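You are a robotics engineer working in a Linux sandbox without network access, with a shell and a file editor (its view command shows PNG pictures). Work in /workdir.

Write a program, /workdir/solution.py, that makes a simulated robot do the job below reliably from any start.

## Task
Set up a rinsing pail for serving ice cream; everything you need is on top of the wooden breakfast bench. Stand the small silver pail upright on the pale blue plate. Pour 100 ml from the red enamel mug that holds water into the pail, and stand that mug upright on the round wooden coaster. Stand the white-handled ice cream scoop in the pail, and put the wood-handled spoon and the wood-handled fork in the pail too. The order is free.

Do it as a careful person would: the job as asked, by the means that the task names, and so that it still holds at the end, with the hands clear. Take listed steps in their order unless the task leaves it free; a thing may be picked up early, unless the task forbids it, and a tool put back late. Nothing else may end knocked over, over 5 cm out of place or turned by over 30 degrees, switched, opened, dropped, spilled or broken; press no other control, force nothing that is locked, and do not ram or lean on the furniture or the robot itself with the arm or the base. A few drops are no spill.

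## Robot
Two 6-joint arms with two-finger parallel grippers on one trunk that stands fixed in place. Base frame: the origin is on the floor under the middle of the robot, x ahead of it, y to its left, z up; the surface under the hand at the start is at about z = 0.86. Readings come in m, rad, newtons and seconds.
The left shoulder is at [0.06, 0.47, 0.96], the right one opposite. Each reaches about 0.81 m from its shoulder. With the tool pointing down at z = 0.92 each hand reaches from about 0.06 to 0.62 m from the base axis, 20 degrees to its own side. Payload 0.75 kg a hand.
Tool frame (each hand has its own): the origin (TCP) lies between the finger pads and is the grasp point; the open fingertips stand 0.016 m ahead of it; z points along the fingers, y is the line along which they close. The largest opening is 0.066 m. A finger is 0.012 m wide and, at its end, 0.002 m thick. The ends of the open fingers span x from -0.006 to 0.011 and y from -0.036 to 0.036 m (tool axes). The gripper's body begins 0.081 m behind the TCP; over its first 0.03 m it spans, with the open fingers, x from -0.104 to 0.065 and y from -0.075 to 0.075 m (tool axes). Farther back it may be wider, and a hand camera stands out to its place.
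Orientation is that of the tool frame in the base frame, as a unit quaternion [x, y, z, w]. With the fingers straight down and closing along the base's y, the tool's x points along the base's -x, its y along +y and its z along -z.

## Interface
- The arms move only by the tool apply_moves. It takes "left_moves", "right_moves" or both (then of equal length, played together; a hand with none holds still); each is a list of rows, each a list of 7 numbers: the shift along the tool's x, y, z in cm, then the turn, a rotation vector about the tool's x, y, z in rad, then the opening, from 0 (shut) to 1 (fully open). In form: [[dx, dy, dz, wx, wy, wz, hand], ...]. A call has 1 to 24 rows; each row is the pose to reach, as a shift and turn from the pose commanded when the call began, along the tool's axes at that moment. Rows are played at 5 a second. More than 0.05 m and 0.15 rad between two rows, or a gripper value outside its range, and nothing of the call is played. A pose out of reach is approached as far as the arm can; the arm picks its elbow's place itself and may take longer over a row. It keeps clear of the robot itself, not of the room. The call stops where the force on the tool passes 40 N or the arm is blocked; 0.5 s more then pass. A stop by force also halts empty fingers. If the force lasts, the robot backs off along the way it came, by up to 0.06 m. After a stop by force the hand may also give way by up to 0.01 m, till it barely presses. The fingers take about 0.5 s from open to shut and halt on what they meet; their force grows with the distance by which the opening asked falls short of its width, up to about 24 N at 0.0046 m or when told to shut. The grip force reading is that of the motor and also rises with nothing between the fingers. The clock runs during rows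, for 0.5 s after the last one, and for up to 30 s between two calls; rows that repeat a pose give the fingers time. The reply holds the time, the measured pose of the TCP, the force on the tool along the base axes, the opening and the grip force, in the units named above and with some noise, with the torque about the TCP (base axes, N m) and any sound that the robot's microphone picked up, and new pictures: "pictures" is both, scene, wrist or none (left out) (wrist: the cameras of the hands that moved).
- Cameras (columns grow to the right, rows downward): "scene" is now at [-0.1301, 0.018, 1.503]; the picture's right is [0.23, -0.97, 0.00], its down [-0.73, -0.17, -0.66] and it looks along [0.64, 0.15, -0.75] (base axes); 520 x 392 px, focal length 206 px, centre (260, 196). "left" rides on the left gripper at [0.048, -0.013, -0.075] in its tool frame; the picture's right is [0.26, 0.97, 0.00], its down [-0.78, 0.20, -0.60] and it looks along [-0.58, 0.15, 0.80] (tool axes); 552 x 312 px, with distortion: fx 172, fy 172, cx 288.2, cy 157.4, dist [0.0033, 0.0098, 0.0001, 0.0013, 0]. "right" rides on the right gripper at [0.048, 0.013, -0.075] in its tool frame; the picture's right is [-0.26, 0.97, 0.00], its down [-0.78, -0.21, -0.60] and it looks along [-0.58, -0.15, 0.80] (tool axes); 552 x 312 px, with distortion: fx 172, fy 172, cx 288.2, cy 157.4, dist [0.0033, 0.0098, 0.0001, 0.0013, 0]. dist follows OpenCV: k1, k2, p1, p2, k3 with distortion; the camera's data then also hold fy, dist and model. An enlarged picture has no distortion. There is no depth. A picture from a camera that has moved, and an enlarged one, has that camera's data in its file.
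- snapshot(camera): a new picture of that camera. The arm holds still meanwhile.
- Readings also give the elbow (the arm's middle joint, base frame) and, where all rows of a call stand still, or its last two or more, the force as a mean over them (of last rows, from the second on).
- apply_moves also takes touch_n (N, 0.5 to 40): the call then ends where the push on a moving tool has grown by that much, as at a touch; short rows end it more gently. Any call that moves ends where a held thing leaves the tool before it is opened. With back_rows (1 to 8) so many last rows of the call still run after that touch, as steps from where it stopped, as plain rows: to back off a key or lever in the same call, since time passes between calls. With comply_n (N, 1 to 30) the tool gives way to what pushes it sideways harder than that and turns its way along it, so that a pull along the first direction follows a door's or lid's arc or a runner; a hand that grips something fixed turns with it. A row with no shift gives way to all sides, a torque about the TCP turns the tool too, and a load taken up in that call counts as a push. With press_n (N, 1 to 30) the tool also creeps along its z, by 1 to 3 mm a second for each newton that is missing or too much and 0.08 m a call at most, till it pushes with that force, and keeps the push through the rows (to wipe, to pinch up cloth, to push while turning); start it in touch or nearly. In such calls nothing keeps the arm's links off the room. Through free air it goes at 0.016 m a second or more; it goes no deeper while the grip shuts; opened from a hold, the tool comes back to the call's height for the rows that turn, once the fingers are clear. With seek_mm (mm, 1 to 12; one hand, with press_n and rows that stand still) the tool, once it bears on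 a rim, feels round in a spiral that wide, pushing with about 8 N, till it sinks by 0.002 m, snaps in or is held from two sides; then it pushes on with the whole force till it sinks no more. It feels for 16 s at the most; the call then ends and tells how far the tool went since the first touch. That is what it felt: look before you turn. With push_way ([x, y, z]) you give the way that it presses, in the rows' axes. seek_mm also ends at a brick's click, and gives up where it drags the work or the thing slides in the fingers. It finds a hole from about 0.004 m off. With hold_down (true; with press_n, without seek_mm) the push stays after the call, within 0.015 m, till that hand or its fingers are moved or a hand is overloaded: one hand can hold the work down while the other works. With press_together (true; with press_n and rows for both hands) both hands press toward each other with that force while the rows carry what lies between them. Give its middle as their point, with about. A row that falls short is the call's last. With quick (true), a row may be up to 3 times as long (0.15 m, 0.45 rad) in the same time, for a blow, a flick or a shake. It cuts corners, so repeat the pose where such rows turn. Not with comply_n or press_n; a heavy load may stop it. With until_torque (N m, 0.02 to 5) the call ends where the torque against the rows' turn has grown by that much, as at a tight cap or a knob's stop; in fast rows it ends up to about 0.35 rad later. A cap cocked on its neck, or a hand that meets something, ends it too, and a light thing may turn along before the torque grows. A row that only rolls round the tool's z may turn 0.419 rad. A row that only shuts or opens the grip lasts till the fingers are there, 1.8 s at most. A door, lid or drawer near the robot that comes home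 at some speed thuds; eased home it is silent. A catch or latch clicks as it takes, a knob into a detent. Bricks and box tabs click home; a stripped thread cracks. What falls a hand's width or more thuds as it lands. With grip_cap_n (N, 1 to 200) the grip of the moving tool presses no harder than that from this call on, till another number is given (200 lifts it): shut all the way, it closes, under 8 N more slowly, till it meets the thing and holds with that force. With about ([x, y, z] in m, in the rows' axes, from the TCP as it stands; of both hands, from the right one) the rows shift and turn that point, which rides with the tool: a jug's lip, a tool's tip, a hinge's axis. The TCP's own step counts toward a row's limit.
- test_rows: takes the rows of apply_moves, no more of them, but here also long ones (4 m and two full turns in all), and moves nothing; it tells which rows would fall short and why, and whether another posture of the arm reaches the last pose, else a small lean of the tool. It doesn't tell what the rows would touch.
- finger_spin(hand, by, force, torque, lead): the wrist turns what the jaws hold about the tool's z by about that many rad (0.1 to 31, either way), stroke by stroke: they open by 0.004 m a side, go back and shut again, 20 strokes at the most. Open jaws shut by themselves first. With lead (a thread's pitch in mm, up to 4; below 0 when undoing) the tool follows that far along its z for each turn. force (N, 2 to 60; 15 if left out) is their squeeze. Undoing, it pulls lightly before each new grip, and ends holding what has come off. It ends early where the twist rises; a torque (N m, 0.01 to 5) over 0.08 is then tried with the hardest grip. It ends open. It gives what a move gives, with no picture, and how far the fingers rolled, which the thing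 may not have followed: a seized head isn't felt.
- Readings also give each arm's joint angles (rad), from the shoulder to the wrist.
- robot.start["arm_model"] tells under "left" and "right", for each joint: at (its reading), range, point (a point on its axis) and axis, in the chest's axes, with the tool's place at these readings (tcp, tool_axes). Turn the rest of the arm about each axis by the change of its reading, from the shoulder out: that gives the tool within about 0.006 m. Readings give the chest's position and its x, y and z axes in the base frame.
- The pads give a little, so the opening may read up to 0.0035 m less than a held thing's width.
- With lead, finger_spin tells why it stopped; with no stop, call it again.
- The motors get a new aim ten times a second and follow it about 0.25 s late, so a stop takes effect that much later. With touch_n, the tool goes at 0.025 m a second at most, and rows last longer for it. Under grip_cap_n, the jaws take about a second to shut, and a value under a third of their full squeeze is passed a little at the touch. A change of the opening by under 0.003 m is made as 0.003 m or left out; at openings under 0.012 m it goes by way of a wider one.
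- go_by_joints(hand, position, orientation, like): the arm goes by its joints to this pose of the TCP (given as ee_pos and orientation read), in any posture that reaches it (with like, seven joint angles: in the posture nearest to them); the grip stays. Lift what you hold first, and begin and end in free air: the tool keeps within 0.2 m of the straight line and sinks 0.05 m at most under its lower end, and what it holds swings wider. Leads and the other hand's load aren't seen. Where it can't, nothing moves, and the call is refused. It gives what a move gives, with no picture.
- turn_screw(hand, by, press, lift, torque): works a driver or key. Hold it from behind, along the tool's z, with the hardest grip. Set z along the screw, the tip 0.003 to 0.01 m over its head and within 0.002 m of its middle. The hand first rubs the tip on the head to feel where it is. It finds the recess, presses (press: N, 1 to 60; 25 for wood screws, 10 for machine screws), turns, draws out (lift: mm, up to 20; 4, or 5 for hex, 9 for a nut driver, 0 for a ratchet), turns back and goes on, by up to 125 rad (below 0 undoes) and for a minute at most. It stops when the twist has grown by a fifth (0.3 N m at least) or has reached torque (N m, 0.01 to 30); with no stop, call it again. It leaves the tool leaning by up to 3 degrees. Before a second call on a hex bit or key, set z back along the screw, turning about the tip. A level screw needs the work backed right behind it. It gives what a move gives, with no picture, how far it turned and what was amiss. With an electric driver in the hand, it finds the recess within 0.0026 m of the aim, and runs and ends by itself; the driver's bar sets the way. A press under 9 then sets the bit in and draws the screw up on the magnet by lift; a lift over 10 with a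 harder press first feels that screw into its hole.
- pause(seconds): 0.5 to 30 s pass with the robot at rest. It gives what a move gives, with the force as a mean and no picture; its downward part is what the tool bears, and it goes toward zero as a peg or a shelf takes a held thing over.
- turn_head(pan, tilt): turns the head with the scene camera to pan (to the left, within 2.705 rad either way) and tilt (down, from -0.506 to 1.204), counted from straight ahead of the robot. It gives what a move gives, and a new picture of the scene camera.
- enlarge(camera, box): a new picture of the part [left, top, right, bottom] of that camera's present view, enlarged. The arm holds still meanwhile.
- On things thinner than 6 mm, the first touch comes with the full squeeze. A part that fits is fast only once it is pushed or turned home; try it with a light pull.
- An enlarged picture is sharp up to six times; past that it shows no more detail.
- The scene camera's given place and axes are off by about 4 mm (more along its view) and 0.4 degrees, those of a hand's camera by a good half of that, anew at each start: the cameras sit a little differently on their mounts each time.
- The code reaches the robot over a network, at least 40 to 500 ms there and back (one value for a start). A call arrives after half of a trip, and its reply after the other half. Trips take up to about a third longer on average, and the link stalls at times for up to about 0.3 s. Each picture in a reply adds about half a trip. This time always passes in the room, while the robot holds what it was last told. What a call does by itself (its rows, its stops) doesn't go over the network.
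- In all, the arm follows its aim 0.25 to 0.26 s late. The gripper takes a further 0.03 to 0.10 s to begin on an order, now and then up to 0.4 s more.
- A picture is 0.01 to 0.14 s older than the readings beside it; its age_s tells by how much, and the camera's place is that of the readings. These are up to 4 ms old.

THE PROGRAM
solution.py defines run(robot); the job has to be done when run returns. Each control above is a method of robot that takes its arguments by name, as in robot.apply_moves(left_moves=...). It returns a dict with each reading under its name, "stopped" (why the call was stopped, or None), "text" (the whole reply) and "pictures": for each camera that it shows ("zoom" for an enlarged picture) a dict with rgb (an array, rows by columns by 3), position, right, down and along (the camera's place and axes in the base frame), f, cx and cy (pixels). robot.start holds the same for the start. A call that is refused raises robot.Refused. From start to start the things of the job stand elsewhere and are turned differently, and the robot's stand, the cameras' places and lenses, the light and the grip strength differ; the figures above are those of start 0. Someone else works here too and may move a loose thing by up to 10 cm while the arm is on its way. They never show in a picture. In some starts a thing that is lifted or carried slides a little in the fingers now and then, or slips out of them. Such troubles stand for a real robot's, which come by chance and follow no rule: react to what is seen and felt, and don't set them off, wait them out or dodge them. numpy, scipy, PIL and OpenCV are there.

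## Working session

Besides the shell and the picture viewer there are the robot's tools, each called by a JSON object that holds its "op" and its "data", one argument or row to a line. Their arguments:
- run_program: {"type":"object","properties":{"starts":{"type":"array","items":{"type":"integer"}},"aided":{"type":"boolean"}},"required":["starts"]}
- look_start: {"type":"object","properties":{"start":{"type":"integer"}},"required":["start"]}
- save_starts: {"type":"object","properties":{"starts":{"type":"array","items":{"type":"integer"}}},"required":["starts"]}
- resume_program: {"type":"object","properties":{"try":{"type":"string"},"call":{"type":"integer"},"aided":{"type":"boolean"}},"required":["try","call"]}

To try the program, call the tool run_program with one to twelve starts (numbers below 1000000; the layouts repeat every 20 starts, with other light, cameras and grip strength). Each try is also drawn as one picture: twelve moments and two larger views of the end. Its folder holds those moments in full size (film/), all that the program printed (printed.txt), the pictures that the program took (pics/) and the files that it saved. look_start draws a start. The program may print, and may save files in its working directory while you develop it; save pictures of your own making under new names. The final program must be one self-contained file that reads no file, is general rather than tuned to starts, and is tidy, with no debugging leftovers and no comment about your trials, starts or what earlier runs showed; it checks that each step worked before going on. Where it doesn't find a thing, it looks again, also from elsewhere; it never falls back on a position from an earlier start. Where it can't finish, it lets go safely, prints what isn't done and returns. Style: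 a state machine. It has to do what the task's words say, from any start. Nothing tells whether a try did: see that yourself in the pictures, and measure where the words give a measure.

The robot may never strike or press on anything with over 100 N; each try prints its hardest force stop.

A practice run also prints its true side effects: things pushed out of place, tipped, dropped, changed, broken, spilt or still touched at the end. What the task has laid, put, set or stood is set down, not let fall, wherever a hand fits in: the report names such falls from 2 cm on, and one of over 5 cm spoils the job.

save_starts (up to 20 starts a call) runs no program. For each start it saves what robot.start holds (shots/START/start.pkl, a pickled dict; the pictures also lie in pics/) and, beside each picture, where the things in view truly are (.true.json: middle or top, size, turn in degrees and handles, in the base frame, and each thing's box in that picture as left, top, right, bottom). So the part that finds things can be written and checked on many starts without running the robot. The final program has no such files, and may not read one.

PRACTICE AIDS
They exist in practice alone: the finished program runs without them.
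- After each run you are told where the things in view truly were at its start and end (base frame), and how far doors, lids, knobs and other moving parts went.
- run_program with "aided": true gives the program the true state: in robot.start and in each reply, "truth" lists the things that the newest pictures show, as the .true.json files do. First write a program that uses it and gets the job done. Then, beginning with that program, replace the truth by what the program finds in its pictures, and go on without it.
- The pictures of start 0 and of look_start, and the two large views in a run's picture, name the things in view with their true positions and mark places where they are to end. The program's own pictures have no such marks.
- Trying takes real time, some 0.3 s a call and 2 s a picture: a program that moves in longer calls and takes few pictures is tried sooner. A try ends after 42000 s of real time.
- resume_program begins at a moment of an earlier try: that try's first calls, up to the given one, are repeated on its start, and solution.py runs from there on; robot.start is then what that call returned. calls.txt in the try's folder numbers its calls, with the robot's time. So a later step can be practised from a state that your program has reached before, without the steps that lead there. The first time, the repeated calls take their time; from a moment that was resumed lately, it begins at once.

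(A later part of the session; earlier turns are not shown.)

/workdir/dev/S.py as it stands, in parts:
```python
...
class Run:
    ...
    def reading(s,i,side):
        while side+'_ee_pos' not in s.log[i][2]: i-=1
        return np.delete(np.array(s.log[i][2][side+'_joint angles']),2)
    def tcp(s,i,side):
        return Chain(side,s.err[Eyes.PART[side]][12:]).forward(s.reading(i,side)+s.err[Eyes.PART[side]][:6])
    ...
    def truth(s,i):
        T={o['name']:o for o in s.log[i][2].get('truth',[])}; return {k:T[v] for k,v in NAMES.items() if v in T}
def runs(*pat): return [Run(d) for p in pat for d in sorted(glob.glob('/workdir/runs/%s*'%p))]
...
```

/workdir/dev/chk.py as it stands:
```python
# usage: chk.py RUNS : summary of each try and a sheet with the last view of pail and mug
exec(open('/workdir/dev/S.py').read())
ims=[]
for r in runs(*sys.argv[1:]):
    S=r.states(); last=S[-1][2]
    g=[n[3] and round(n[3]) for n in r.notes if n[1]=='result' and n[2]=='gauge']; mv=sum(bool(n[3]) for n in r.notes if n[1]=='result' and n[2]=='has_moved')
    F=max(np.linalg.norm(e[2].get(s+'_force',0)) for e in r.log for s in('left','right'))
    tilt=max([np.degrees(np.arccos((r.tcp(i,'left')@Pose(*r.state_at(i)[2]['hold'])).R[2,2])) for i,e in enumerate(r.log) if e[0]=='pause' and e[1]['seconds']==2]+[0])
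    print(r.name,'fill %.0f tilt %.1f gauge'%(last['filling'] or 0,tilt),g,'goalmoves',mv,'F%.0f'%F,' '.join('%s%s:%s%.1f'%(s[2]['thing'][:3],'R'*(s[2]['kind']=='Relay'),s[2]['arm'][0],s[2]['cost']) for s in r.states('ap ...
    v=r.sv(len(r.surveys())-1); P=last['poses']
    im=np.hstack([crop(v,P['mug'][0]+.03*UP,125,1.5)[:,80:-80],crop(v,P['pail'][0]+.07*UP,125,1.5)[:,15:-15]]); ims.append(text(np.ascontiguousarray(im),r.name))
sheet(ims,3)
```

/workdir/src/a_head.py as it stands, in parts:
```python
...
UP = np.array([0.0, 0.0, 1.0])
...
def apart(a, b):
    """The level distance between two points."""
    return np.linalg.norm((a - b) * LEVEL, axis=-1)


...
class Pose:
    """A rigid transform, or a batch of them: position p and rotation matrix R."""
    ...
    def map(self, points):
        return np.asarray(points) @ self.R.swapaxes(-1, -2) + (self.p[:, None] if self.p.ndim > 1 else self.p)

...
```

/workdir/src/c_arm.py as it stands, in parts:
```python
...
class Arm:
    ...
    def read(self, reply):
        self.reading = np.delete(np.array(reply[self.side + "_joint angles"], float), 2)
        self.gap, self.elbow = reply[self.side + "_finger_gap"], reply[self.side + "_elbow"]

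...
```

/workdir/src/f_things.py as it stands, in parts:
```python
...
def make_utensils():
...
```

{"op": "run_program", "data": {
  "starts": [31,52,38,28,34,76],
  "aided": true
}}

```text
start 31: the program ran to its end; ended at 503 s after 265 calls; force stops 0; side effects: none; picture: runs/025_start31/film.png
truly, at the start (base frame, m): ice pail middle [0.48, -0.08, 0.91], turned 90.0 degrees; dessert plate middle [0.44, 0.1, 0.866], turned 90.0 degrees; enamel camping mug middle [0.48, 0.298, 0.897], turned 90.0 degrees; birch coaster middle [0.481, 0.459, 0.864], turned -13.0 degrees; ice cream scoop middle [0.343, 0.361, 0.873], turned 103.0 degrees; wood-handled spoon middle [0.459, -0.212, 0.864], turned 87.0 degrees; wood-handled fork middle [0.386, -0.145, 0.864], turned 90.0 degrees; enamel water jug middle [0.623, -0.48, 0.945], turned -150.0 degrees; halved orange middle [0.608, 0.245, 0.892], turned -150.0 degrees; halved orange middle [0.608, 0.155, 0.892], turned 170.0 degrees; walnut middle [0.588, 0.382, 0.881], turned 130.0 degrees
truly, at the end (base frame, m): ice pail middle [0.428, 0.136, 0.923], turned 85.0 degrees; dessert plate middle [0.432, 0.134, 0.866], turned 89.0 degrees; enamel camping mug middle [0.473, 0.473, 0.906], turned 105.0 degrees; birch coaster middle [0.481, 0.459, 0.864], turned -13.0 degrees; ice cream scoop middle [0.452, 0.154, 0.95], turned -106.0 degrees; wood-handled spoon middle [0.41, 0.134, 0.963], turned 117.0 degrees; wood-handled fork middle [0.428, 0.111, 0.945], turned 12.0 degrees
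truly, parts that move: breakfast bench third top drawer slides from 0 (shut) to 710 (open) mm: 0 at the start, 0 to 0 on the way, 0 at the end; coffee mill crank turns from 0 (shut) to 360 (open) degrees: 0 at the start, 0 to 0 on the way, 0 at the end
Setback in carry: stopped in row 14 (right hand): the held thing left the tool; the commanded pose is now the measured one
The rinsing pail is set up.

start 52: the program ran to its end; ended at 524 s after 258 calls; force stops 0; side effects: none; picture: runs/025_start52/film.png
truly, at the start (base frame, m): ice pail middle [0.48, -0.08, 0.91], turned 90.0 degrees; dessert plate middle [0.44, 0.1, 0.866], turned 90.0 degrees; enamel camping mug middle [0.465, 0.284, 0.897], turned -167.0 degrees; birch coaster middle [0.45, 0.44, 0.864], turned 60.0 degrees; ice cream scoop middle [0.33, 0.369, 0.873], turned 100.0 degrees; wood-handled spoon middle [0.339, -0.097, 0.864], turned 128.0 degrees; wood-handled fork middle [0.377, -0.262, 0.864], turned -110.0 degrees; halved orange middle [0.608, 0.155, 0.892], turned 170.0 degrees; halved orange middle [0.608, 0.245, 0.892], turned -150.0 degrees; stoneware mug middle [0.611, -0.025, 0.905], turned -120.0 degrees; walnut middle [0.588, 0.382, 0.881], turned 130.0 degrees; coffee bean jar middle [0.62, -0.15, 0.903], turned -90.0 degrees
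truly, at the end (base frame, m): ice pail middle [0.441, 0.088, 0.923], turned 72.0 degrees; dessert plate middle [0.44, 0.1, 0.866], turned 90.0 degrees; enamel camping mug middle [0.438, 0.42, 0.906], turned -121.0 degrees; birch coaster middle [0.45, 0.44, 0.864], turned 60.0 degrees; ice cream scoop middle [0.463, 0.107, 0.949], turned -104.0 degrees; wood-handled spoon middle [0.44, 0.08, 0.944], turned 73.0 degrees; wood-handled fork middle [0.447, 0.066, 0.942], turned -174.0 degrees
truly, parts that move: breakfast bench third top drawer slides from 0 (shut) to 710 (open) mm: 0 at the start, 0 to 0 on the way, 0 at the end; breakfast bench second top drawer slides from 0 (shut) to 710 (open) mm: 0 at the start, 0 to 0 on the way, 0 at the end
Setback in approach: the fork has been moved
The rinsing pail is set up.

start 38: the program ran to its end; ended at 479 s after 247 calls; force stops 0; side effects: none; picture: runs/025_start38/film.png
truly, at the start (base frame, m): ice pail middle [0.43, -0.03, 0.91], turned 90.0 degrees; dessert plate middle [0.337, 0.158, 0.866], turned -93.0 degrees; enamel camping mug middle [0.43, 0.348, 0.897], turned 90.0 degrees; birch coaster middle [0.42, 0.495, 0.864], turned -31.0 degrees; ice cream scoop middle [0.31, 0.439, 0.873], turned 95.0 degrees; wood-handled spoon middle [0.371, -0.226, 0.864], turned 38.0 degrees; wood-handled fork middle [0.336, -0.095, 0.864], turned 90.0 degrees; enamel water jug middle [0.573, -0.43, 0.945], turned -150.0 degrees; halved orange middle [0.558, 0.205, 0.892], turned 170.0 degrees; halved orange middle [0.558, 0.295, 0.892], turned -150.0 degrees; batter jug middle [0.583, -0.668, 0.92], turned -110.0 degrees; stoneware mug middle [0.561, 0.025, 0.905], turned -120.0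 degrees; small cutting board middle [0.6, 0.25, 0.867], turned 90.0 degrees; walnut middle [0.538, 0.432, 0.881], turned 130.0 degrees; ground coffee jar middle [0.57, -0.23, 0.903], turned -90.0 degrees
truly, at the end (base frame, m): ice pail middle [0.334, 0.153, 0.923], turned 114.0 degrees; dessert plate middle [0.337, 0.158, 0.866], turned -93.0 degrees; enamel camping mug middle [0.405, 0.49, 0.906], turned -165.0 degrees; birch coaster middle [0.42, 0.495, 0.864], turned -31.0 degrees; ice cream scoop middle [0.349, 0.176, 0.948], turned -92.0 degrees; wood-handled spoon middle [0.32, 0.151, 0.936], turned 140.0 degrees; wood-handled fork middle [0.343, 0.134, 0.943], turned 41.0 degrees
truly, parts that move: breakfast bench third top drawer slides from 0 (shut) to 710 (open) mm: 0 at the start, 0 to 0 on the way, 0 at the end; coffee mill crank turns from 0 (shut) to 360 (open) degrees: 0 at the start, 0 to 0 on the way, 0 at the end
The rinsing pail is set up.

start 28: the program ran to its end; ended at 605 s after 277 calls; force stops 0; side effects: none; picture: runs/025_start28/film.png
truly, at the start (base frame, m): ice pail middle [0.48, 0.02, 0.91], turned 90.0 degrees; dessert plate middle [0.44, 0.2, 0.866], turned 90.0 degrees; enamel camping mug middle [0.48, 0.398, 0.897], turned 90.0 degrees; birch coaster middle [0.396, 0.575, 0.864], turned 107.0 degrees; ice cream scoop middle [0.36, 0.41, 0.873], turned 90.0 degrees; wood-handled spoon middle [0.343, -0.149, 0.864], turned 122.0 degrees; wood-handled fork middle [0.386, -0.045, 0.864], turned 90.0 degrees; halved orange middle [0.608, 0.345, 0.892], turned -150.0 degrees; halved orange middle [0.608, 0.255, 0.892], turned 170.0 degrees; enamel water jug middle [0.623, -0.38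, 0.945], turned -150.0 degrees; walnut middle [0.588, 0.482, 0.881], turned 130.0 degrees; batter jug middle [0.633, -0.618, 0.92], turned -110.0 degrees; walnut middle [0.618, 0.466, 0.881], turned -20.0 degrees; small cutting board middle [0.65, 0.3, 0.867], turned 90.0 degrees
truly, at the end (base frame, m): ice pail middle [0.439, 0.202, 0.923], turned 121.0 degrees; dessert plate middle [0.44, 0.2, 0.866], turned 90.0 degrees; enamel camping mug middle [0.396, 0.593, 0.906], turned 89.0 degrees; birch coaster middle [0.396, 0.575, 0.864], turned 107.0 degrees; ice cream scoop middle [0.465, 0.221, 0.951], turned -101.0 degrees; wood-handled spoon middle [0.412, 0.194, 0.94], turned -178.0 degrees; wood-handled fork middle [0.432, 0.181, 0.942], turned 159.0 degrees
truly, parts that move: breakfast bench third top drawer slides from 0 (shut) to 710 (open) mm: 0 at the start, 0 to 0 on the way, 0 at the end; coffee mill crank turns from 0 (shut) to 360 (open) degrees: 0 at the start, 0 to 0 on the way, 0 at the end
Setback in carry: the spoon has met something in the pail
Setback in carry: the spoon has met something in the pail
Setback in carry: the spoon has met something in the pail
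The rinsing pail is set up.

start 34: the program ran to its end; ended at 506 s after 258 calls; force stops 0; side effects: none; picture: runs/025_start34/film.png
truly, at the start (base frame, m): ice pail middle [0.38, -0.08, 0.91], turned 90.0 degrees; dessert plate middle [0.34, 0.1, 0.866], turned 90.0 degrees; enamel camping mug middle [0.38, 0.298, 0.897], turned 90.0 degrees; birch coaster middle [0.38, 0.392, 0.864], turned 90.0 degrees; ice cream scoop middle [0.264, 0.35, 0.873], turned -111.0 degrees; wood-handled spoon middle [0.34, -0.236, 0.864], turned 67.0 degrees; wood-handled fork middle [0.286, -0.145, 0.864], turned 90.0 degrees; enamel water jug middle [0.523, -0.48, 0.945], turned -150.0 degrees; halved orange middle [0.508, 0.245, 0.892], turned -150.0 degrees; halved orange middle [0.508, 0.155, 0.892], turned 170.0 degrees; walnut middle [0.488, 0.382, 0.881], turned 130.0 degrees; ground coffee jar middle [0.52, -0.28, 0.903], turned -90.0 degrees; walnut middle [0.518, 0.366, 0.881], turned -20.0 degrees; small cutting board middle [0.55, 0.2, 0.867], turned 90.0 degrees; walnut middle [0.516, 0.401, 0.881], turned 80.0 degrees; batter jug middle [0.533, -0.718, 0.92], turned -110.0 degrees
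truly, at the end (base frame, m): ice pail middle [0.338, 0.099, 0.923], turned 121.0 degrees; dessert plate middle [0.34, 0.1, 0.866], turned 90.0 degrees; enamel camping mug middle [0.362, 0.379, 0.906], turned -142.0 degrees; birch coaster middle [0.38, 0.392, 0.864], turned 90.0 degrees; ice cream scoop middle [0.358, 0.104, 0.945], turned -168.0 degrees; wood-handled spoon middle [0.322, 0.113, 0.935], turned -92.0 degrees; wood-handled fork middle [0.317, 0.078, 0.952], turned -130.0 degrees
truly, parts that move: coffee mill crank turns from 0 (shut) to 360 (open) degrees: 0 at the start, 0 to 0 on the way, 0 at the end; waffle iron switch turns from 0 (shut) to 50 (open) degrees: -0 at the start, -0 to -0 on the way, -0 at the end; breakfast bench third top drawer slides from 0 (shut) to 710 (open) mm: 0 at the start, 0 to 0 on the way, 0 at the end; coffee brewer switch turns from 0 (shut) to 50 (open) degrees: -0 at the start, -0 to -0 on the way, -0 at the end
Not done: the scoop is not in the pail.

start 76: the program ran to its end; ended at 424 s after 239 calls; force stops 0; side effects: none; picture: runs/025_start76/film.png
truly, at the start (base frame, m): ice pail middle [0.43, -0.03, 0.91], turned 90.0 degrees; dessert plate middle [0.39, 0.15, 0.866], turned 90.0 degrees; enamel camping mug middle [0.417, 0.364, 0.897], turned 4.0 degrees; birch coaster middle [0.394, 0.466, 0.864], turned -93.0 degrees; ice cream scoop middle [0.275, 0.378, 0.873], turned 83.0 degrees; wood-handled spoon middle [0.296, -0.246, 0.864], turned 73.0 degrees; wood-handled fork middle [0.332, -0.157, 0.864], turned -100.0 degrees; enamel water jug middle [0.573, -0.43, 0.945], turned -150.0 degrees; halved orange middle [0.558, 0.205, 0.892], turned 170.0 degrees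; halved orange middle [0.558, 0.295, 0.892], turned -150.0 degrees; stoneware mug middle [0.561, 0.025, 0.905], turned -120.0 degrees; batter jug middle [0.583, -0.668, 0.92], turned -110.0 degrees; small cutting board middle [0.6, 0.25, 0.867], turned 90.0 degrees; halved orange middle [0.643, 0.205, 0.892], turned 90.0 degrees; ground coffee jar middle [0.57, -0.23, 0.903], turned -90.0 degrees; walnut middle [0.538, 0.432, 0.881], turned 130.0 degrees
truly, at the end (base frame, m): ice pail middle [0.397, 0.158, 0.923], turned 87.0 degrees; dessert plate middle [0.39, 0.15, 0.866], turned 90.0 degrees; enamel camping mug middle [0.411, 0.463, 0.906], turned -6.0 degrees; birch coaster middle [0.394, 0.466, 0.864], turned -93.0 degrees; ice cream scoop middle [0.419, 0.178, 0.95], turned -101.0 degrees; wood-handled spoon middle [0.394, 0.146, 0.941], turned 52.0 degrees; wood-handled fork middle [0.406, 0.138, 0.942], turned -166.0 degrees
truly, parts that move: waffle iron switch turns from 0 (shut) to 50 (open) degrees: -0 at the start, -0 to -0 on the way, -0 at the end; breakfast bench third top drawer slides from 0 (shut) to 710 (open) mm: 0 at the start, 0 to 0 on the way, 0 at the end; coffee brewer switch turns from 0 (shut) to 50 (open) degrees: -0 at the start, -0 to -0 on the way, -0 at the end; waffle iron lid turns from 0 (shut) to 100 (open) degrees: -0 at the start, -0 to -0 on the way, -0 at the end
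Setback in carry: the spoon has met something in the pail
The rinsing pail is set up.
```

```bash
cd /workdir && python3 dev/chk.py 025
```

```text
025_start28 fill 141 tilt 69.6 gauge [62] goalmoves 0 F31 pai:l1.5 mug:l1.5 sco:l2.6 for:r4.2 spo:r4.4
025_start31 fill 137 tilt 71.4 gauge [24] goalmoves 0 F31 pai:r1.6 pai:l1.7 mug:l1.5 sco:l2.4 for:r3.0 spo:r4.4
025_start34 fill 145 tilt 68.2 gauge [62] goalmoves 0 F28 pai:r1.5 mug:l1.4 sco:l4.0 for:r3.9 spo:r4.5
025_start38 fill 135 tilt 71.9 gauge [44] goalmoves 0 F21 pai:l1.5 mug:l1.5 sco:l2.3 for:r3.0 spo:r3.3
025_start52 fill 146 tilt 68.3 gauge [54] goalmoves 0 F30 pai:r1.7 mug:l1.4 sco:l2.3 for:r2.7 for:r2.8 spo:r4.1
025_start76 fill 142 tilt 70.0 gauge [50] goalmoves 0 F24 pai:l1.5 mug:l1.4 sco:l2.3 for:r3.0 spo:r3.7
```

View /tmp/a.png

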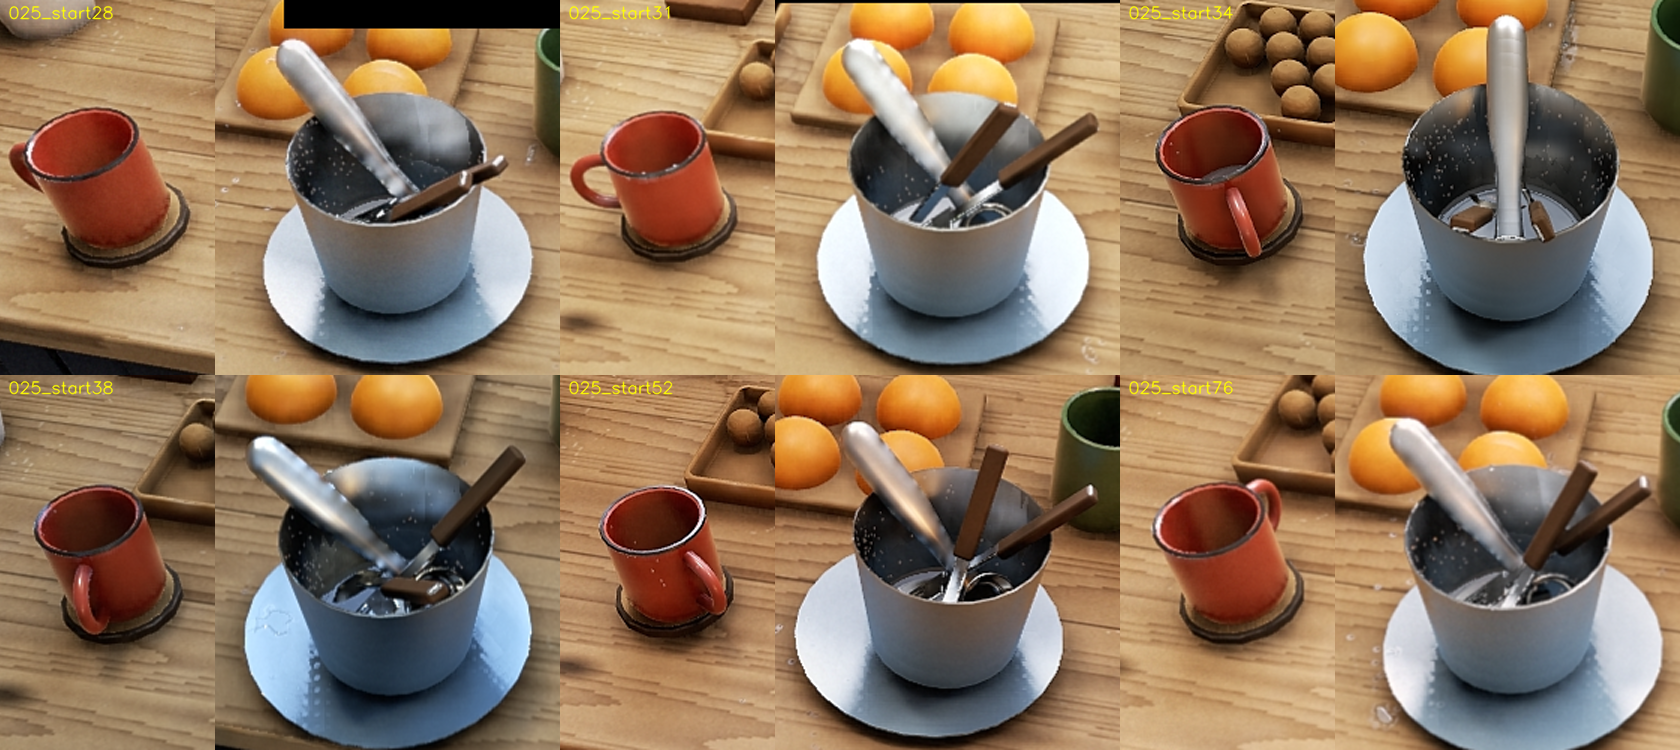

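```bash
cd /workdir && cat dev/trace.py dev/stance.py dev/pl3.py; cat > /tmp/t.py <<'E'
exec(open('/workdir/dev/S.py').read())
r=runs('025_start31')[0]
for i,name,d in r.states()[:40]: print(i,name,d['thing'],d['arm'],end=' | ')
print()
last=None
for i in r.pics():
    T=r.truth(i)
    if 'plate' in T or 'pail' in T:
        s=(T.get('plate',{}).get('centre'),T.get('pail',{}).get('centre'))
        if s!=last: print(i,s)
        last=s
E
python3 /tmp/t.py
```

```text
# usage: trace.py RUNPAT [from to] : prints calls and changes of the true poses
exec(open('/workdir/dev/S.py').read())
a,b=(int(sys.argv[2]),int(sys.argv[3])) if len(sys.argv)>2 else (1,10**6)
for r in runs(sys.argv[1]):
    last={}
    for i,(n,k,d) in enumerate(r.log):
        ch=[]
        for name,t in r.truth(i).items():
            key=(t['centre'],t['yaw'],t['tilt'],t['foot_top_z'][0])
            if last.get(name)!=key: ch.append('%s %s y%d t%d f%.3f'%((name,)+key)); last[name]=key
        if a<=i<=b and (ch or len(sys.argv)>2):
            st=r.state_at(i); side=st[2]['arm'] or 'left'
            print(i,'%.1f'%d.get('time_s',0),n[:8],st[1],r.tcp(i,side).p.round(3),d.get(side+'_finger_gap',''),d.get(side+'_force',''),(d.get('stopped') or '')[:70],'|',' ; '.join(ch))
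# usage: stance.py RUNS : planned / true / estimated stance of the utensils in the pail
exec(open('/workdir/dev/S.py').read())
def stance(pp,t,p):
    tip=p.map([t.length,0,0])-pp; s=np.linspace(0,.1,101); pts=p.map(np.outer(s,[1,0,0]))-pp
    k=np.abs(apart(pts,0)-.0675).argmin(); side=bearing(pts[k]); return 's%3d k%4.1f o%2d z%2d h%2d'%(np.degrees(side)%360,wrap(bearing(-tip)-side),1000*apart(tip,0),1000*tip[2],k)
U={t.name:t for t in make_utensils()}
for r in runs(*sys.argv[1:]):
    S=r.states()
    for k,(i,n,s) in enumerate(S):
        if n=='let_go' and s['kind']=='Insertion' and S[k-1][1]=='insert':
            t=U[s['thing']]; j,_,s2=[x for x in S[k:] if x[1]=='choose'][0]
            T=r.truth_at(j); T0=r.truth_at(i); tp=true_pose(Pail(),T['pail']).p
            print(r.name,t.name[:4],s['arm'][0],'plan',stance(s['poses']['pail'][0],t,Pose(*s['poses'][t.name])),'| at release',stance(tp,t,true_pose(t,T0[t.name])),'| rest',stance(tp,t,true_pose(t,T[t.name])),'| est',stance(s2['poses']['pail'][0],t,Pose(*s2['poses'][t.name])))
# replans from logged worlds
import sys; _a=sys.argv[1:]; sys.argv=sys.argv[:1]
exec(open('/workdir/dev/pl1.py').read())
def world_at(r,s):
    w=World(); w.eye=np.array([-.13,.018,1.5]); s0=r.states('approach')[0][2]
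    for x in(s0,s):
        for t in w.things: t.pose=Pose(*x['poses'][t.name])
        w.note_extent()
    return w
0 prepare None None | 43 inspect None None | 47 choose None None | 47 approach pail right | 47 travel pail right | 51 confirm pail right | 54 confirm pail right | 57 take pail right | 60 carry pail right | 60 bear pail right | 62 recover pail right | 62 let_go pail right | 65 park pail right | 65 travel pail right | 68 inspect pail right | 72 choose None None | 72 approach pail left | 72 travel pail left | 76 confirm pail left | 82 confirm pail left | 85 take pail left | 88 carry pail left | 88 bear pail left | 94 has_moved pail left | 95 set_down pail left | 102 let_go pail left | 105 park pail left | 105 travel pail left | 108 inspect pail left | 112 choose None None | 112 measure mug left | 113 approach mug left | 113 travel mug left | 117 confirm mug left | 120 confirm mug left | 123 take mug left | 126 pour mug left | 126 bear mug left | 129 has_moved mug left | 134 gauge mug left | 
3 ([0.44, 0.1, 0.866], [0.48, -0.08, 0.91])
69 ([0.432, 0.134, 0.866], [0.469, -0.046, 0.91])
95 ([0.432, 0.134, 0.866], [0.431, 0.139, 0.945])
109 ([0.432, 0.134, 0.866], [0.428, 0.136, 0.923])
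```

```bash
cd /workdir && python3 dev/trace.py 025_start31 56 70; python3 - <<'E'
exec(open('/workdir/dev/S.py').read())
r=runs('025_start31')[0]
print(r.log[62][2]['text'][:600])
E
ls runs/025_start31/film
```

```text
56 0.0 snapshot confirm [ 0.419 -0.116  0.972]    | 
57 111.8 apply_mo confirm [ 0.423 -0.089  0.945] 0.0358 [-13.4, -10.6, -0.4]  | 
58 113.1 apply_mo take [ 0.424 -0.088  0.945] 0.0122 [-12.5, -7.8, 0.1]  | pail [0.482, -0.091, 0.91] y77 t0 f0.860 ; fork [0.385, -0.149, 0.864] y87 t0 f0.860
59 114.5 apply_mo take [ 0.424 -0.088  0.945] 0.0064 [-11.8, -8.4, -0.2]  | pail [0.484, -0.094, 0.914] y75 t4 f0.858 ; fork [0.385, -0.15, 0.864] y86 t0 f0.860
60 116.2 apply_mo take [ 0.424 -0.089  0.969] 0.0026 [-2.7, -0.1, -7.2]  | pail [0.485, -0.083, 0.911] y89 t1 f0.859 ; fork [0.385, -0.15, 0.864] y85 t0 f0.860
61 117.5 apply_mo bear [ 0.424 -0.088  0.981] 0.0026 [-0.4, 0.5, -14.1]  | pail [0.485, -0.084, 0.922] y89 t2 f0.869
62 121.3 apply_mo bear [0.38  0.087 0.983] 0.0 [-10.7, -14.0, -5.6] stopped in row 14 (right hand): the held thing left the tool; the comm | pail [0.469, -0.046, 0.91] y79 t0 f0.860 ; plate [0.432, 0.134, 0.866] y89 t0 f0.860
63 123.9 apply_mo let_go [0.38  0.087 0.982] 0.0122 [-12.6, -14.8, -6.1]  | 
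64 126.0 apply_mo let_go [0.379 0.086 0.981] 0.0358 [-11.8, -15.3, -5.4]  | 
65 128.1 apply_mo let_go [0.376 0.052 1.03 ] 0.0358 [15.2, 20.2, 1.8]  | 
66 133.0 apply_mo travel [ 0.533 -0.457  1.112] 0.0358 [22.0, -1.0, 8.2]  | 
67 137.8 apply_mo travel [ 0.14  -0.735  1.187] 0.0358 [5.0, -14.6, 11.3]  | 
68 138.8 go_by_jo travel [ 0.122 -0.738  1.194] 0.0358 [-1.0, 9.8, -14.8]  | 
69 0.0 enlarge inspect [ 0.122 -0.738  1.194]    | 
70 0.0 enlarge inspect [ 0.122 -0.738  1.194]    | 
time_s: 121.3
left_ee_pos: [0.1248, 0.7435, 1.1911]
left_orientation: [-0.612, 0.791, -0.028, -0.003]
left_force: [-0.3, -5.2, -6.5]
left_torque: [0.34, 0.02, 0.12]
left_finger_gap: 0.0659
left_gripper_force: 0.1
left_joint angles: [-1.365, -0.141, 0.0, 1.283, 0.044, 2.042, -0.031]
left_elbow: [0.063, 0.4859, 1.2651]
right_ee_pos: [0.3816, 0.0822, 0.9833]
right_orientation: [0.686, -0.628, -0.212, -0.3]
right_force: [-10.7, -14.0, -5.6]
right_torque: [0.33, -0.17, -0.15]
right_finger_gap: 0.0
right_gripper_force: 18.3
right_joint angles: [0.941, 0.604, 0.0, 1.115, 0.478, 0.796, -0.946]
right_e
00_0s.png
01_21s.png
02_45s.png
03_75s.png
04_99s.png
05_128s.png
06_164s.png
07_205s.png
08_256s.png
09_325s.png
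10_406s.png
11_503s.png
```

```bash
cd /workdir && cat > dev/gaps.py <<'E'
exec(open('/workdir/dev/S.py').read())
for r in runs(*sys.argv[2:]):
    S=r.states()
    for k,(i,n,s) in enumerate(S):
        if n=='take' and s['thing']==sys.argv[1]:
            j=[x[0] for x in S[k:] if x[1]=='let_go'][0]; side=s['arm']; nm=s['thing']
            t0=r.truth_at(i)[nm]; p0=r.tcp(i,side)
            out=[]
            for c in range(i+1,min(j,i+7)+1):
                t=r.truth(c).get(nm)
                if side+'_finger_gap' in r.log[c][2]:
                    out.append('%.1f'%(1000*r.log[c][2][side+'_finger_gap'])+('(%d t%d)'%(1000*((t['centre'][2]-t0['centre'][2])-(r.tcp(c,side).p[2]-p0.p[2])),t['tilt']) if t else ''))
            t=r.truth_at(i+2)[nm]
            print(r.name,side[0],'p%.2f'%np.arccos(-p0.R[2,2]),'snap %d mm %d deg'%(1000*apart(np.array(t['centre']),np.array(t0['centre'])),t['yaw']-t0['yaw']),' '.join(out))
E
python3 dev/gaps.py pail 019 020 024 025; python3 dev/gaps.py mug 024 025
```

```text
019_start0 l p0.51 snap 8 mm 9 deg 13.0(0 t0) 7.0(1 t2) 7.0(2 t2) 7.0(2 t2) 6.7(2 t2) 6.7(2 t2)
019_start4 l p0.51 snap 3 mm -3 deg 13.1(0 t0) 3.8(3 t3) 3.8(3 t3) 3.8(3 t2) 3.8(3 t3) 3.8(4 t3)
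019_start8 l p0.52 snap 4 mm -4 deg 12.9(0 t0) 4.3(4 t3) 4.3(4 t2) 4.3(4 t2) 4.3(3 t3) 4.3(3 t3)
020_start10 l p0.51 snap 4 mm 3 deg 13.1(0 t0) 5.6(6 t5) 5.6(5 t5) 5.6(5 t5) 5.6(7 t5) 5.6(6 t5)
020_start11 r p0.52 snap 6 mm -4 deg 12.9(0 t0) 5.9(4 t4) 5.9(4 t4) 5.9(4 t3) 5.9(3 t4) 5.9(3 t3) 5.9(3 t3)
020_start12 l p0.51 snap 7 mm 4 deg 13.1(0 t0) 3.6(6 t6) 3.6(6 t6) 3.6(6 t6) 3.6(4 t4) 3.6(4 t5) 3.6(3 t4)
020_start14 r p0.52 snap 7 mm -8 deg 13.0(0 t0) 2.5(0 t0)
020_start14 l p0.28 snap 5 mm 6 deg 13.0(1 t0) 2.5(1 t0)
020_start14 r p0.52 snap 1 mm -2 deg 13.5(0 t0) 2.7(3 t3)
020_start14 r p0.51 snap 7 mm -7 deg 12.7(1 t0) 6.0(3 t2) 6.0(3 t2) 6.0(3 t2) 6.0(4 t2) 6.0(4 t2) 6.0(3 t2)
020_start17 l p0.52 snap 4 mm -4 deg 13.1(0 t0) 3.8(2 t3) 3.8(2 t3) 3.8(3 t3) 3.8(2 t3) 3.8(3 t3)
020_start19 r p0.51 snap 10 mm -11 deg 13.1(0 t0) 2.6(1 t0)
020_start19 r p0.52 snap 13 mm 14 deg 12.5(0 t0) 2.6(0 t1)
020_start19 r p0.52 snap 3 mm -4 deg 12.5(0 t0) 2.6(0 t1)
020_start19 r p0.52 snap 12 mm -12 deg 12.5(0 t0) 2.6(1 t1)
020_start19 r p0.52 snap 3 mm 3 deg 12.5(0 t0) 4.2(1 t2) 4.5(-2 t4) 4.5(-2 t3) 4.5(-2 t3) 4.5(-2 t3)
024_start31 r p0.76 snap 13 mm -17 deg 12.2(0 t0) 6.7(5 t4) 6.7(4 t4) 6.7(4 t3) 6.7(4 t4) 6.7(4 t3) 6.7(5 t3)
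024_start33 l p0.28 snap 1 mm 0 deg 12.0(1 t0) 4.5(2 t0) 4.5(2 t2) 4.5(3 t2) 4.5(2 t2) 4.5(3 t2)
024_start37 l p0.28 snap 9 mm -8 deg 12.1(1 t0) 3.1(7 t5) 3.1(6 t4) 3.1(5 t4) 3.1(5 t4) 3.1(4 t3)
024_start42 l p0.28 snap 0 mm 0 deg 12.1(0 t0) 4.2(0 t0) 4.2(0 t0) 4.2(1 t0) 4.2(1 t0) 4.2(1 t1)
024_start52 l p0.75 snap 0 mm 0 deg 12.0(-1 t0) 0.0(-1 t0)
024_start52 r p0.76 snap 13 mm 12 deg 12.0(0 t0) 7.5(0 t1) 7.5(1 t1) 7.5(0 t1) 7.5(0 t1) 7.5(0 t1) 7.5(0 t1)
024_start67 l p0.28 snap 3 mm -3 deg 12.0(0 t0) 2.4(0 t0) 2.4(0 t1) 2.4(0 t1) 2.4(0 t1) 2.4(0 t0)
024_start69 l p0.28 snap 2 mm 3 deg 11.9(1 t0) 2.3(2 t0) 2.3(0 t0) 2.3(0 t1) 2.3(1 t1) 2.3(0 t1) 2.3(0 t1)
024_start78 l p0.52 snap 4 mm -4 deg 12.2(0 t0) 5.6(0 t1) 5.6(0 t1) 5.6(0 t1) 5.6(0 t1) 5.6(0 t1)
025_start28 l p0.52 snap 2 mm -3 deg 12.2(1 t0) 4.2(4 t2) 3.5(3 t4) 3.5(2 t4) 3.5(2 t5) 3.5(3 t5)
025_start31 r p0.76 snap 14 mm -15 deg 12.2(0 t0) 6.4(4 t4) 2.6(-22 t1) 2.6(-23 t2) 0.0(-37 t0)
025_start31 l p0.77 snap 10 mm 11 deg 12.2(-1 t0) 3.5(0 t1) 3.5(-4 t5) 3.5(-5 t6) 3.5(-4 t6) 3.5(-5 t6) 3.5(-4 t6)
025_start34 r p0.51 snap 4 mm 4 deg 11.9(0 t0) 4.1(5 t5) 4.1(6 t5) 4.1(6 t5) 4.1(6 t5) 4.1(7 t6) 4.1(7 t6)
025_start38 l p0.52 snap 5 mm -5 deg 12.2(0 t0) 6.1(0 t1) 6.1(1 t1) 6.1(1 t1) 6.1(1 t1) 6.1(2 t1)
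025_start52 r p0.76 snap 13 mm -14 deg 12.2(-1 t0) 7.5(0 t1) 7.5(0 t1) 7.5(0 t1) 7.5(0 t1) 7.5(0 t1) 7.5(0 t2)
025_start76 l p0.51 snap 10 mm 10 deg 12.2(0 t0) 2.6(1 t0) 2.6(0 t1) 2.6(1 t1) 2.6(0 t1) 2.6(0 t1)
024_start31 l p0.00 snap 1 mm 0 deg 12.2(1 t0) 3.5(2 t1) 3.5(-2 t1) 3.5(-7 t1) 3.5(-8 t1) 3.5(-7 t0) 3.5(-7 t0)
024_start33 l p0.01 snap 4 mm 9 deg 12.6(0 t0) 5.1(3 t2) 5.1(3 t2) 5.1(3 t2) 5.1(3 t2) 5.1(3 t2)
024_start37 l p0.00 snap 1 mm -1 deg 12.5(1 t0) 3.5(2 t0) 3.5(1 t0) 3.5(1 t0) 3.5(1 t1) 3.5(2 t1)
024_start42 l p0.00 snap 2 mm -2 deg 12.3(1 t0) 3.5(2 t1) 3.5(1 t1) 3.5(0 t1) 3.5(1 t1) 3.5(1 t1)
024_start52 l p0.00 snap 1 mm -4 deg 12.0(3 t0) 3.4(4 t0) 3.4(4 t0) 3.4(4 t1) 3.4(3 t0) 3.4(4 t0) 3.4(3 t0)
024_start67 l p0.01 snap 2 mm -3 deg 12.4(0 t0) 3.6(1 t0) 3.6(1 t1) 3.6(2 t1) 3.6(1 t0) 3.6(1 t1) 3.6(2 t1)
024_start69 l p0.01 snap 0 mm 0 deg 12.5(0 t0) 3.5(1 t0) 3.5(2 t0) 3.5(0 t1) 3.5(0 t0) 3.5(0 t0)
024_start78 l p0.00 snap 1 mm -1 deg 12.5(0 t0) 3.3(1 t0) 3.3(1 t1) 3.3(0 t1) 3.3(1 t1) 3.3(0 t1)
025_start28 l p0.00 snap 2 mm -1 deg 12.2(2 t0) 3.5(3 t1) 3.5(3 t1) 3.5(3 t1) 3.5(2 t0) 3.5(3 t1)
025_start31 l p0.00 snap 0 mm 0 deg 12.2(3 t0) 3.5(5 t0) 3.5(3 t0) 3.5(3 t0) 3.5(0 t0) 3.5(0 t1)
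025_start34 l p0.00 snap 2 mm 7 deg 11.9(0 t0) 5.4(2 t1) 5.4(3 t2) 5.4(3 t2) 5.4(2 t1) 5.4(2 t1)
025_start38 l p0.00 snap 1 mm 0 deg 12.2(1 t0) 3.4(2 t0) 3.4(1 t0) 3.4(1 t1) 3.4(1 t1) 3.4(1 t0)
025_start52 l p0.01 snap 3 mm 5 deg 12.0(2 t0) 3.4(3 t1) 3.4(2 t0) 3.4(2 t0) 3.4(2 t1) 3.4(2 t1)
025_start76 l p0.00 snap 0 mm 0 deg 12.5(1 t0) 5.1(2 t1) 5.1(1 t0) 5.1(1 t0) 5.1(1 t0) 5.1(1 t0)
```

```bash
cd /workdir && python3 dev/stance.py 025; cat > /tmp/t.py <<'E'
exec(open('/workdir/dev/S.py').read())
U={t.name:t for t in make_utensils()}
for r in runs('025_start28','025_start76','025_start31'):
    S=r.states()
    for k,(i,n,s) in enumerate(S):
        if n=='insert' and s['thing']=='spoon':
            j=S[k+1][0]; hold=Pose(*s['hold']); pp=s['poses']['pail'][0]
            for c in range(i,j+1):
                p=r.tcp(c,'right')@hold; T=r.truth_at(c)
                print(r.name,c,'tip',(1000*(p.map([.169,0,0])-pp)).round(),'mid',(1000*(p.map([.0845,0,0])-pp)).round(),'true',(1000*(np.array(T['spoon']['centre'])-T['pail']['centre']+.05*UP)).round(),'el',np.degrees(np.arcsin(p.R[2,0])).round(),'F',r.log[c][2].get('right_force'),'q2 %.2f'%r.reading(c,'right')[2],T['fork']['centre'],T['scoop']['centre'],T['pail']['centre'])
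            print()
E
python3 /tmp/t.py
```

```text
025_start28 scoo l plan s 60 k 0.9 o36 z12 h40 | at release s 60 k 0.9 o32 z14 h45 | rest s 60 k 0.9 o42 z 4 h33 | est s 54 k 0.9 o45 z 7 h40
025_start28 fork r plan s290 k 1.0 o45 z35 h 0 | at release s 50 k-0.0 o114 z111 h 8 | rest s 70 k-0.1 o116 z67 h 6 | est s253 k-0.5 o56 z 5 h33
025_start28 spoo r plan s270 k 1.2 o42 z36 h 0 | at release s 94 k-0.4 o104 z106 h 0 | rest s115 k-0.7 o95 z66 h16 | est s237 k 0.7 o50 z-3 h13
025_start31 scoo l plan s 59 k 0.9 o37 z12 h39 | at release s 59 k 1.0 o39 z12 h41 | rest s 59 k 1.0 o37 z 9 h36 | est s 55 k 1.1 o37 z 4 h46
025_start31 fork r plan s285 k 0.9 o43 z23 h16 | at release s 22 k 0.4 o114 z96 h10 | rest s274 k 0.2 o74 z69 h49 | est s278 k-0.0 o47 z 2 h35
025_start31 spoo r plan s256 k 1.1 o42 z36 h 0 | at release s 21 k-0.1 o102 z110 h 0 | rest s 32 k-0.2 o101 z89 h 0 | est s328 k-0.7 o48 z 0 h16
025_start34 scoo l plan s 15 k-0.0 o40 z24 h39 | at release s 13 k-0.1 o41 z20 h37 | rest s 13 k-0.0 o47 z 5 h30 | est s 12 k-0.0 o47 z 3 h28
025_start34 fork r plan s209 k-0.9 o41 z12 h46 | at release s122 k-0.6 o120 z80 h10 | rest s166 k-0.8 o97 z78 h37 | est s210 k-0.9 o50 z 0 h40
025_start34 spoo r plan s164 k 1.2 o40 z24 h 0 | at release s106 k 0.1 o64 z94 h37 | rest s166 k 0.4 o69 z62 h35 | est s146 k-0.2 o46 z 3 h17
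025_start38 scoo l plan s 59 k 0.9 o37 z12 h39 | at release s 60 k 0.9 o41 z16 h42 | rest s 60 k 0.8 o41 z 4 h34 | est s 56 k 0.8 o46 z 9 h39
025_start38 fork r plan s298 k 0.9 o44 z24 h17 | at release s 36 k 0.4 o120 z95 h 5 | rest s 33 k 0.4 o130 z81 h 0 | est s287 k 0.5 o45 z 2 h40
025_start38 spoo r plan s192 k 1.2 o38 z12 h 0 | at release s 66 k-0.6 o85 z85 h22 | rest s 58 k-0.2 o95 z63 h 7 | est s221 k 0.3 o44 z 3 h19
025_start52 scoo l plan s 59 k 0.9 o37 z12 h39 | at release s 60 k 1.0 o38 z 9 h39 | rest s 61 k 0.7 o41 z 4 h32 | est s 56 k 0.9 o46 z 2 h36
025_start52 fork r plan s284 k 0.9 o41 z12 h 8 | at release s 88 k-0.1 o120 z87 h 2 | rest s105 k-0.2 o121 z71 h 2 | est s280 k 0.2 o46 z 5 h38
025_start52 spoo r plan s298 k 1.2 o38 z11 h 0 | at release s  5 k 0.3 o102 z84 h 1 | rest s336 k 0.2 o83 z70 h19 | est s345 k 0.1 o47 z 3 h15
025_start76 scoo l plan s 60 k 0.9 o37 z12 h39 | at release s 62 k 0.8 o40 z13 h36 | rest s 63 k 0.8 o41 z 5 h34 | est s 56 k 0.8 o41 z 6 h40
025_start76 fork r plan s283 k 1.0 o43 z12 h 8 | at release s 85 k-0.0 o115 z92 h 7 | rest s110 k-0.2 o116 z68 h 7 | est s283 k-0.1 o45 z 0 h36
025_start76 spoo r plan s270 k 1.2 o36 z12 h 0 | at release s 35 k-0.0 o105 z83 h 0 | rest s312 k 0.3 o80 z67 h23 | est s323 k-0.2 o48 z-1 h12
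025_start28 222 tip [-26.  -2. 149.] mid [ -8. -29. 227.] true [ -9. -30. 220.] el -67.0 F None q2 1.00 [0.426, 0.181, 0.941] [0.464, 0.219, 0.951] [0.438, 0.199, 0.923]
025_start28 223 tip [-35.  17.  39.] mid [-17. -12. 116.] true [-20. -14. 110.] el -66.0 F [-12.4, -19.1, 9.0] q2 1.09 [0.426, 0.182, 0.941] [0.464, 0.22, 0.951] [0.439, 0.2, 0.923]
025_start28 224 tip [-26.  -1. 143.] mid [ -7. -28. 221.] true [-11. -31. 212.] el -68.0 F [-0.2, -0.6, -9.1] q2 1.00 [0.426, 0.182, 0.941] [0.464, 0.22, 0.951] [0.439, 0.2, 0.923]

025_start28 229 tip [-24.  -5. 142.] mid [ -5. -31. 220.] true [ -8. -34. 211.] el -68.0 F None q2 1.01 [0.426, 0.182, 0.941] [0.464, 0.22, 0.951] [0.439, 0.2, 0.923]
025_start28 230 tip [-34.  16.  38.] mid [-16. -13. 115.] true [-20. -16. 106.] el -66.0 F [-12.2, -18.5, 9.7] q2 1.09 [0.428, 0.182, 0.941] [0.465, 0.22, 0.951] [0.439, 0.201, 0.923]
025_start28 231 tip [-22.  -6. 137.] mid [ -3. -31. 215.] true [ -6. -34. 206.] el -68.0 F [-0.4, 0.3, -8.9] q2 1.00 [0.431, 0.181, 0.942] [0.465, 0.221, 0.951] [0.439, 0.201, 0.923]

025_start28 235 tip [-26.  -4. 146.] mid [ -7. -31. 224.] true [-10. -33. 215.] el -67.0 F None q2 1.00 [0.431, 0.181, 0.942] [0.465, 0.221, 0.951] [0.439, 0.201, 0.923]
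025_start28 236 tip [-34.  16.  38.] mid [-15. -14. 115.] true [-19. -17. 106.] el -66.0 F [-11.5, -19.3, 9.2] q2 1.08 [0.431, 0.181, 0.942] [0.465, 0.221, 0.951] [0.439, 0.202, 0.923]
025_start28 237 tip [-25.  -3. 141.] mid [ -6. -29. 219.] true [ -9. -32. 209.] el -67.0 F [-0.9, 0.5, -8.4] q2 0.99 [0.431, 0.181, 0.942] [0.465, 0.221, 0.951] [0.439, 0.202, 0.923]

025_start28 242 tip [-26.  -4. 158.] mid [ -6. -32. 235.] true [ -9. -34. 226.] el -66.0 F None q2 0.98 [0.431, 0.181, 0.942] [0.465, 0.221, 0.951] [0.439, 0.202, 0.923]
025_start28 243 tip [-36.  15.  39.] mid [-17. -14. 116.] true [-19. -16. 107.] el -66.0 F [-6.4, -12.0, 6.6] q2 1.07 [0.431, 0.181, 0.942] [0.465, 0.221, 0.951] [0.439, 0.202, 0.923]

025_start76 222 tip [-20.  -9. 140.] mid [ -6. -51. 211.] true [ -5. -46. 204.] el -58.0 F None q2 1.24 [0.393, 0.133, 0.942] [0.419, 0.177, 0.95] [0.397, 0.156, 0.923]
025_start76 223 tip [-27.  22.  25.] mid [-14. -21.  96.] true [-14. -19.  89.] el -57.0 F [-3.5, -18.2, 8.9] q2 1.33 [0.4, 0.136, 0.941] [0.419, 0.178, 0.95] [0.397, 0.158, 0.923]
025_start76 224 tip [-19.  -9. 138.] mid [ -5. -52. 210.] true [ -4. -50. 203.] el -58.0 F [-0.3, 1.7, -8.4] q2 1.23 [0.4, 0.136, 0.942] [0.419, 0.178, 0.95] [0.397, 0.158, 0.923]

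025_start76 228 tip [-23.  -2. 139.] mid [ -5. -28. 218.] true [ -7. -26. 210.] el -68.0 F None q2 1.13 [0.4, 0.136, 0.942] [0.419, 0.178, 0.95] [0.397, 0.158, 0.923]
025_start76 229 tip [-33.  14.  13.] mid [-15. -13.  91.] true [-18. -10.  84.] el -68.0 F [2.8, 2.5, 6.4] q2 1.34 [0.4, 0.136, 0.942] [0.419, 0.178, 0.95] [0.397, 0.158, 0.923]

025_start31 253 tip [-24.   4. 163.] mid [-12. -29. 240.] true [ -8. -27. 238.] el -66.0 F None q2 1.06 [0.424, 0.114, 0.943] [0.452, 0.154, 0.95] [0.428, 0.136, 0.923]
025_start31 254 tip [-34.  29.  37.] mid [-22.  -4. 113.] true [-18.  -3. 111.] el -65.0 F [1.1, 2.4, 5.7] q2 1.16 [0.424, 0.114, 0.943] [0.452, 0.154, 0.95] [0.428, 0.136, 0.923]
```

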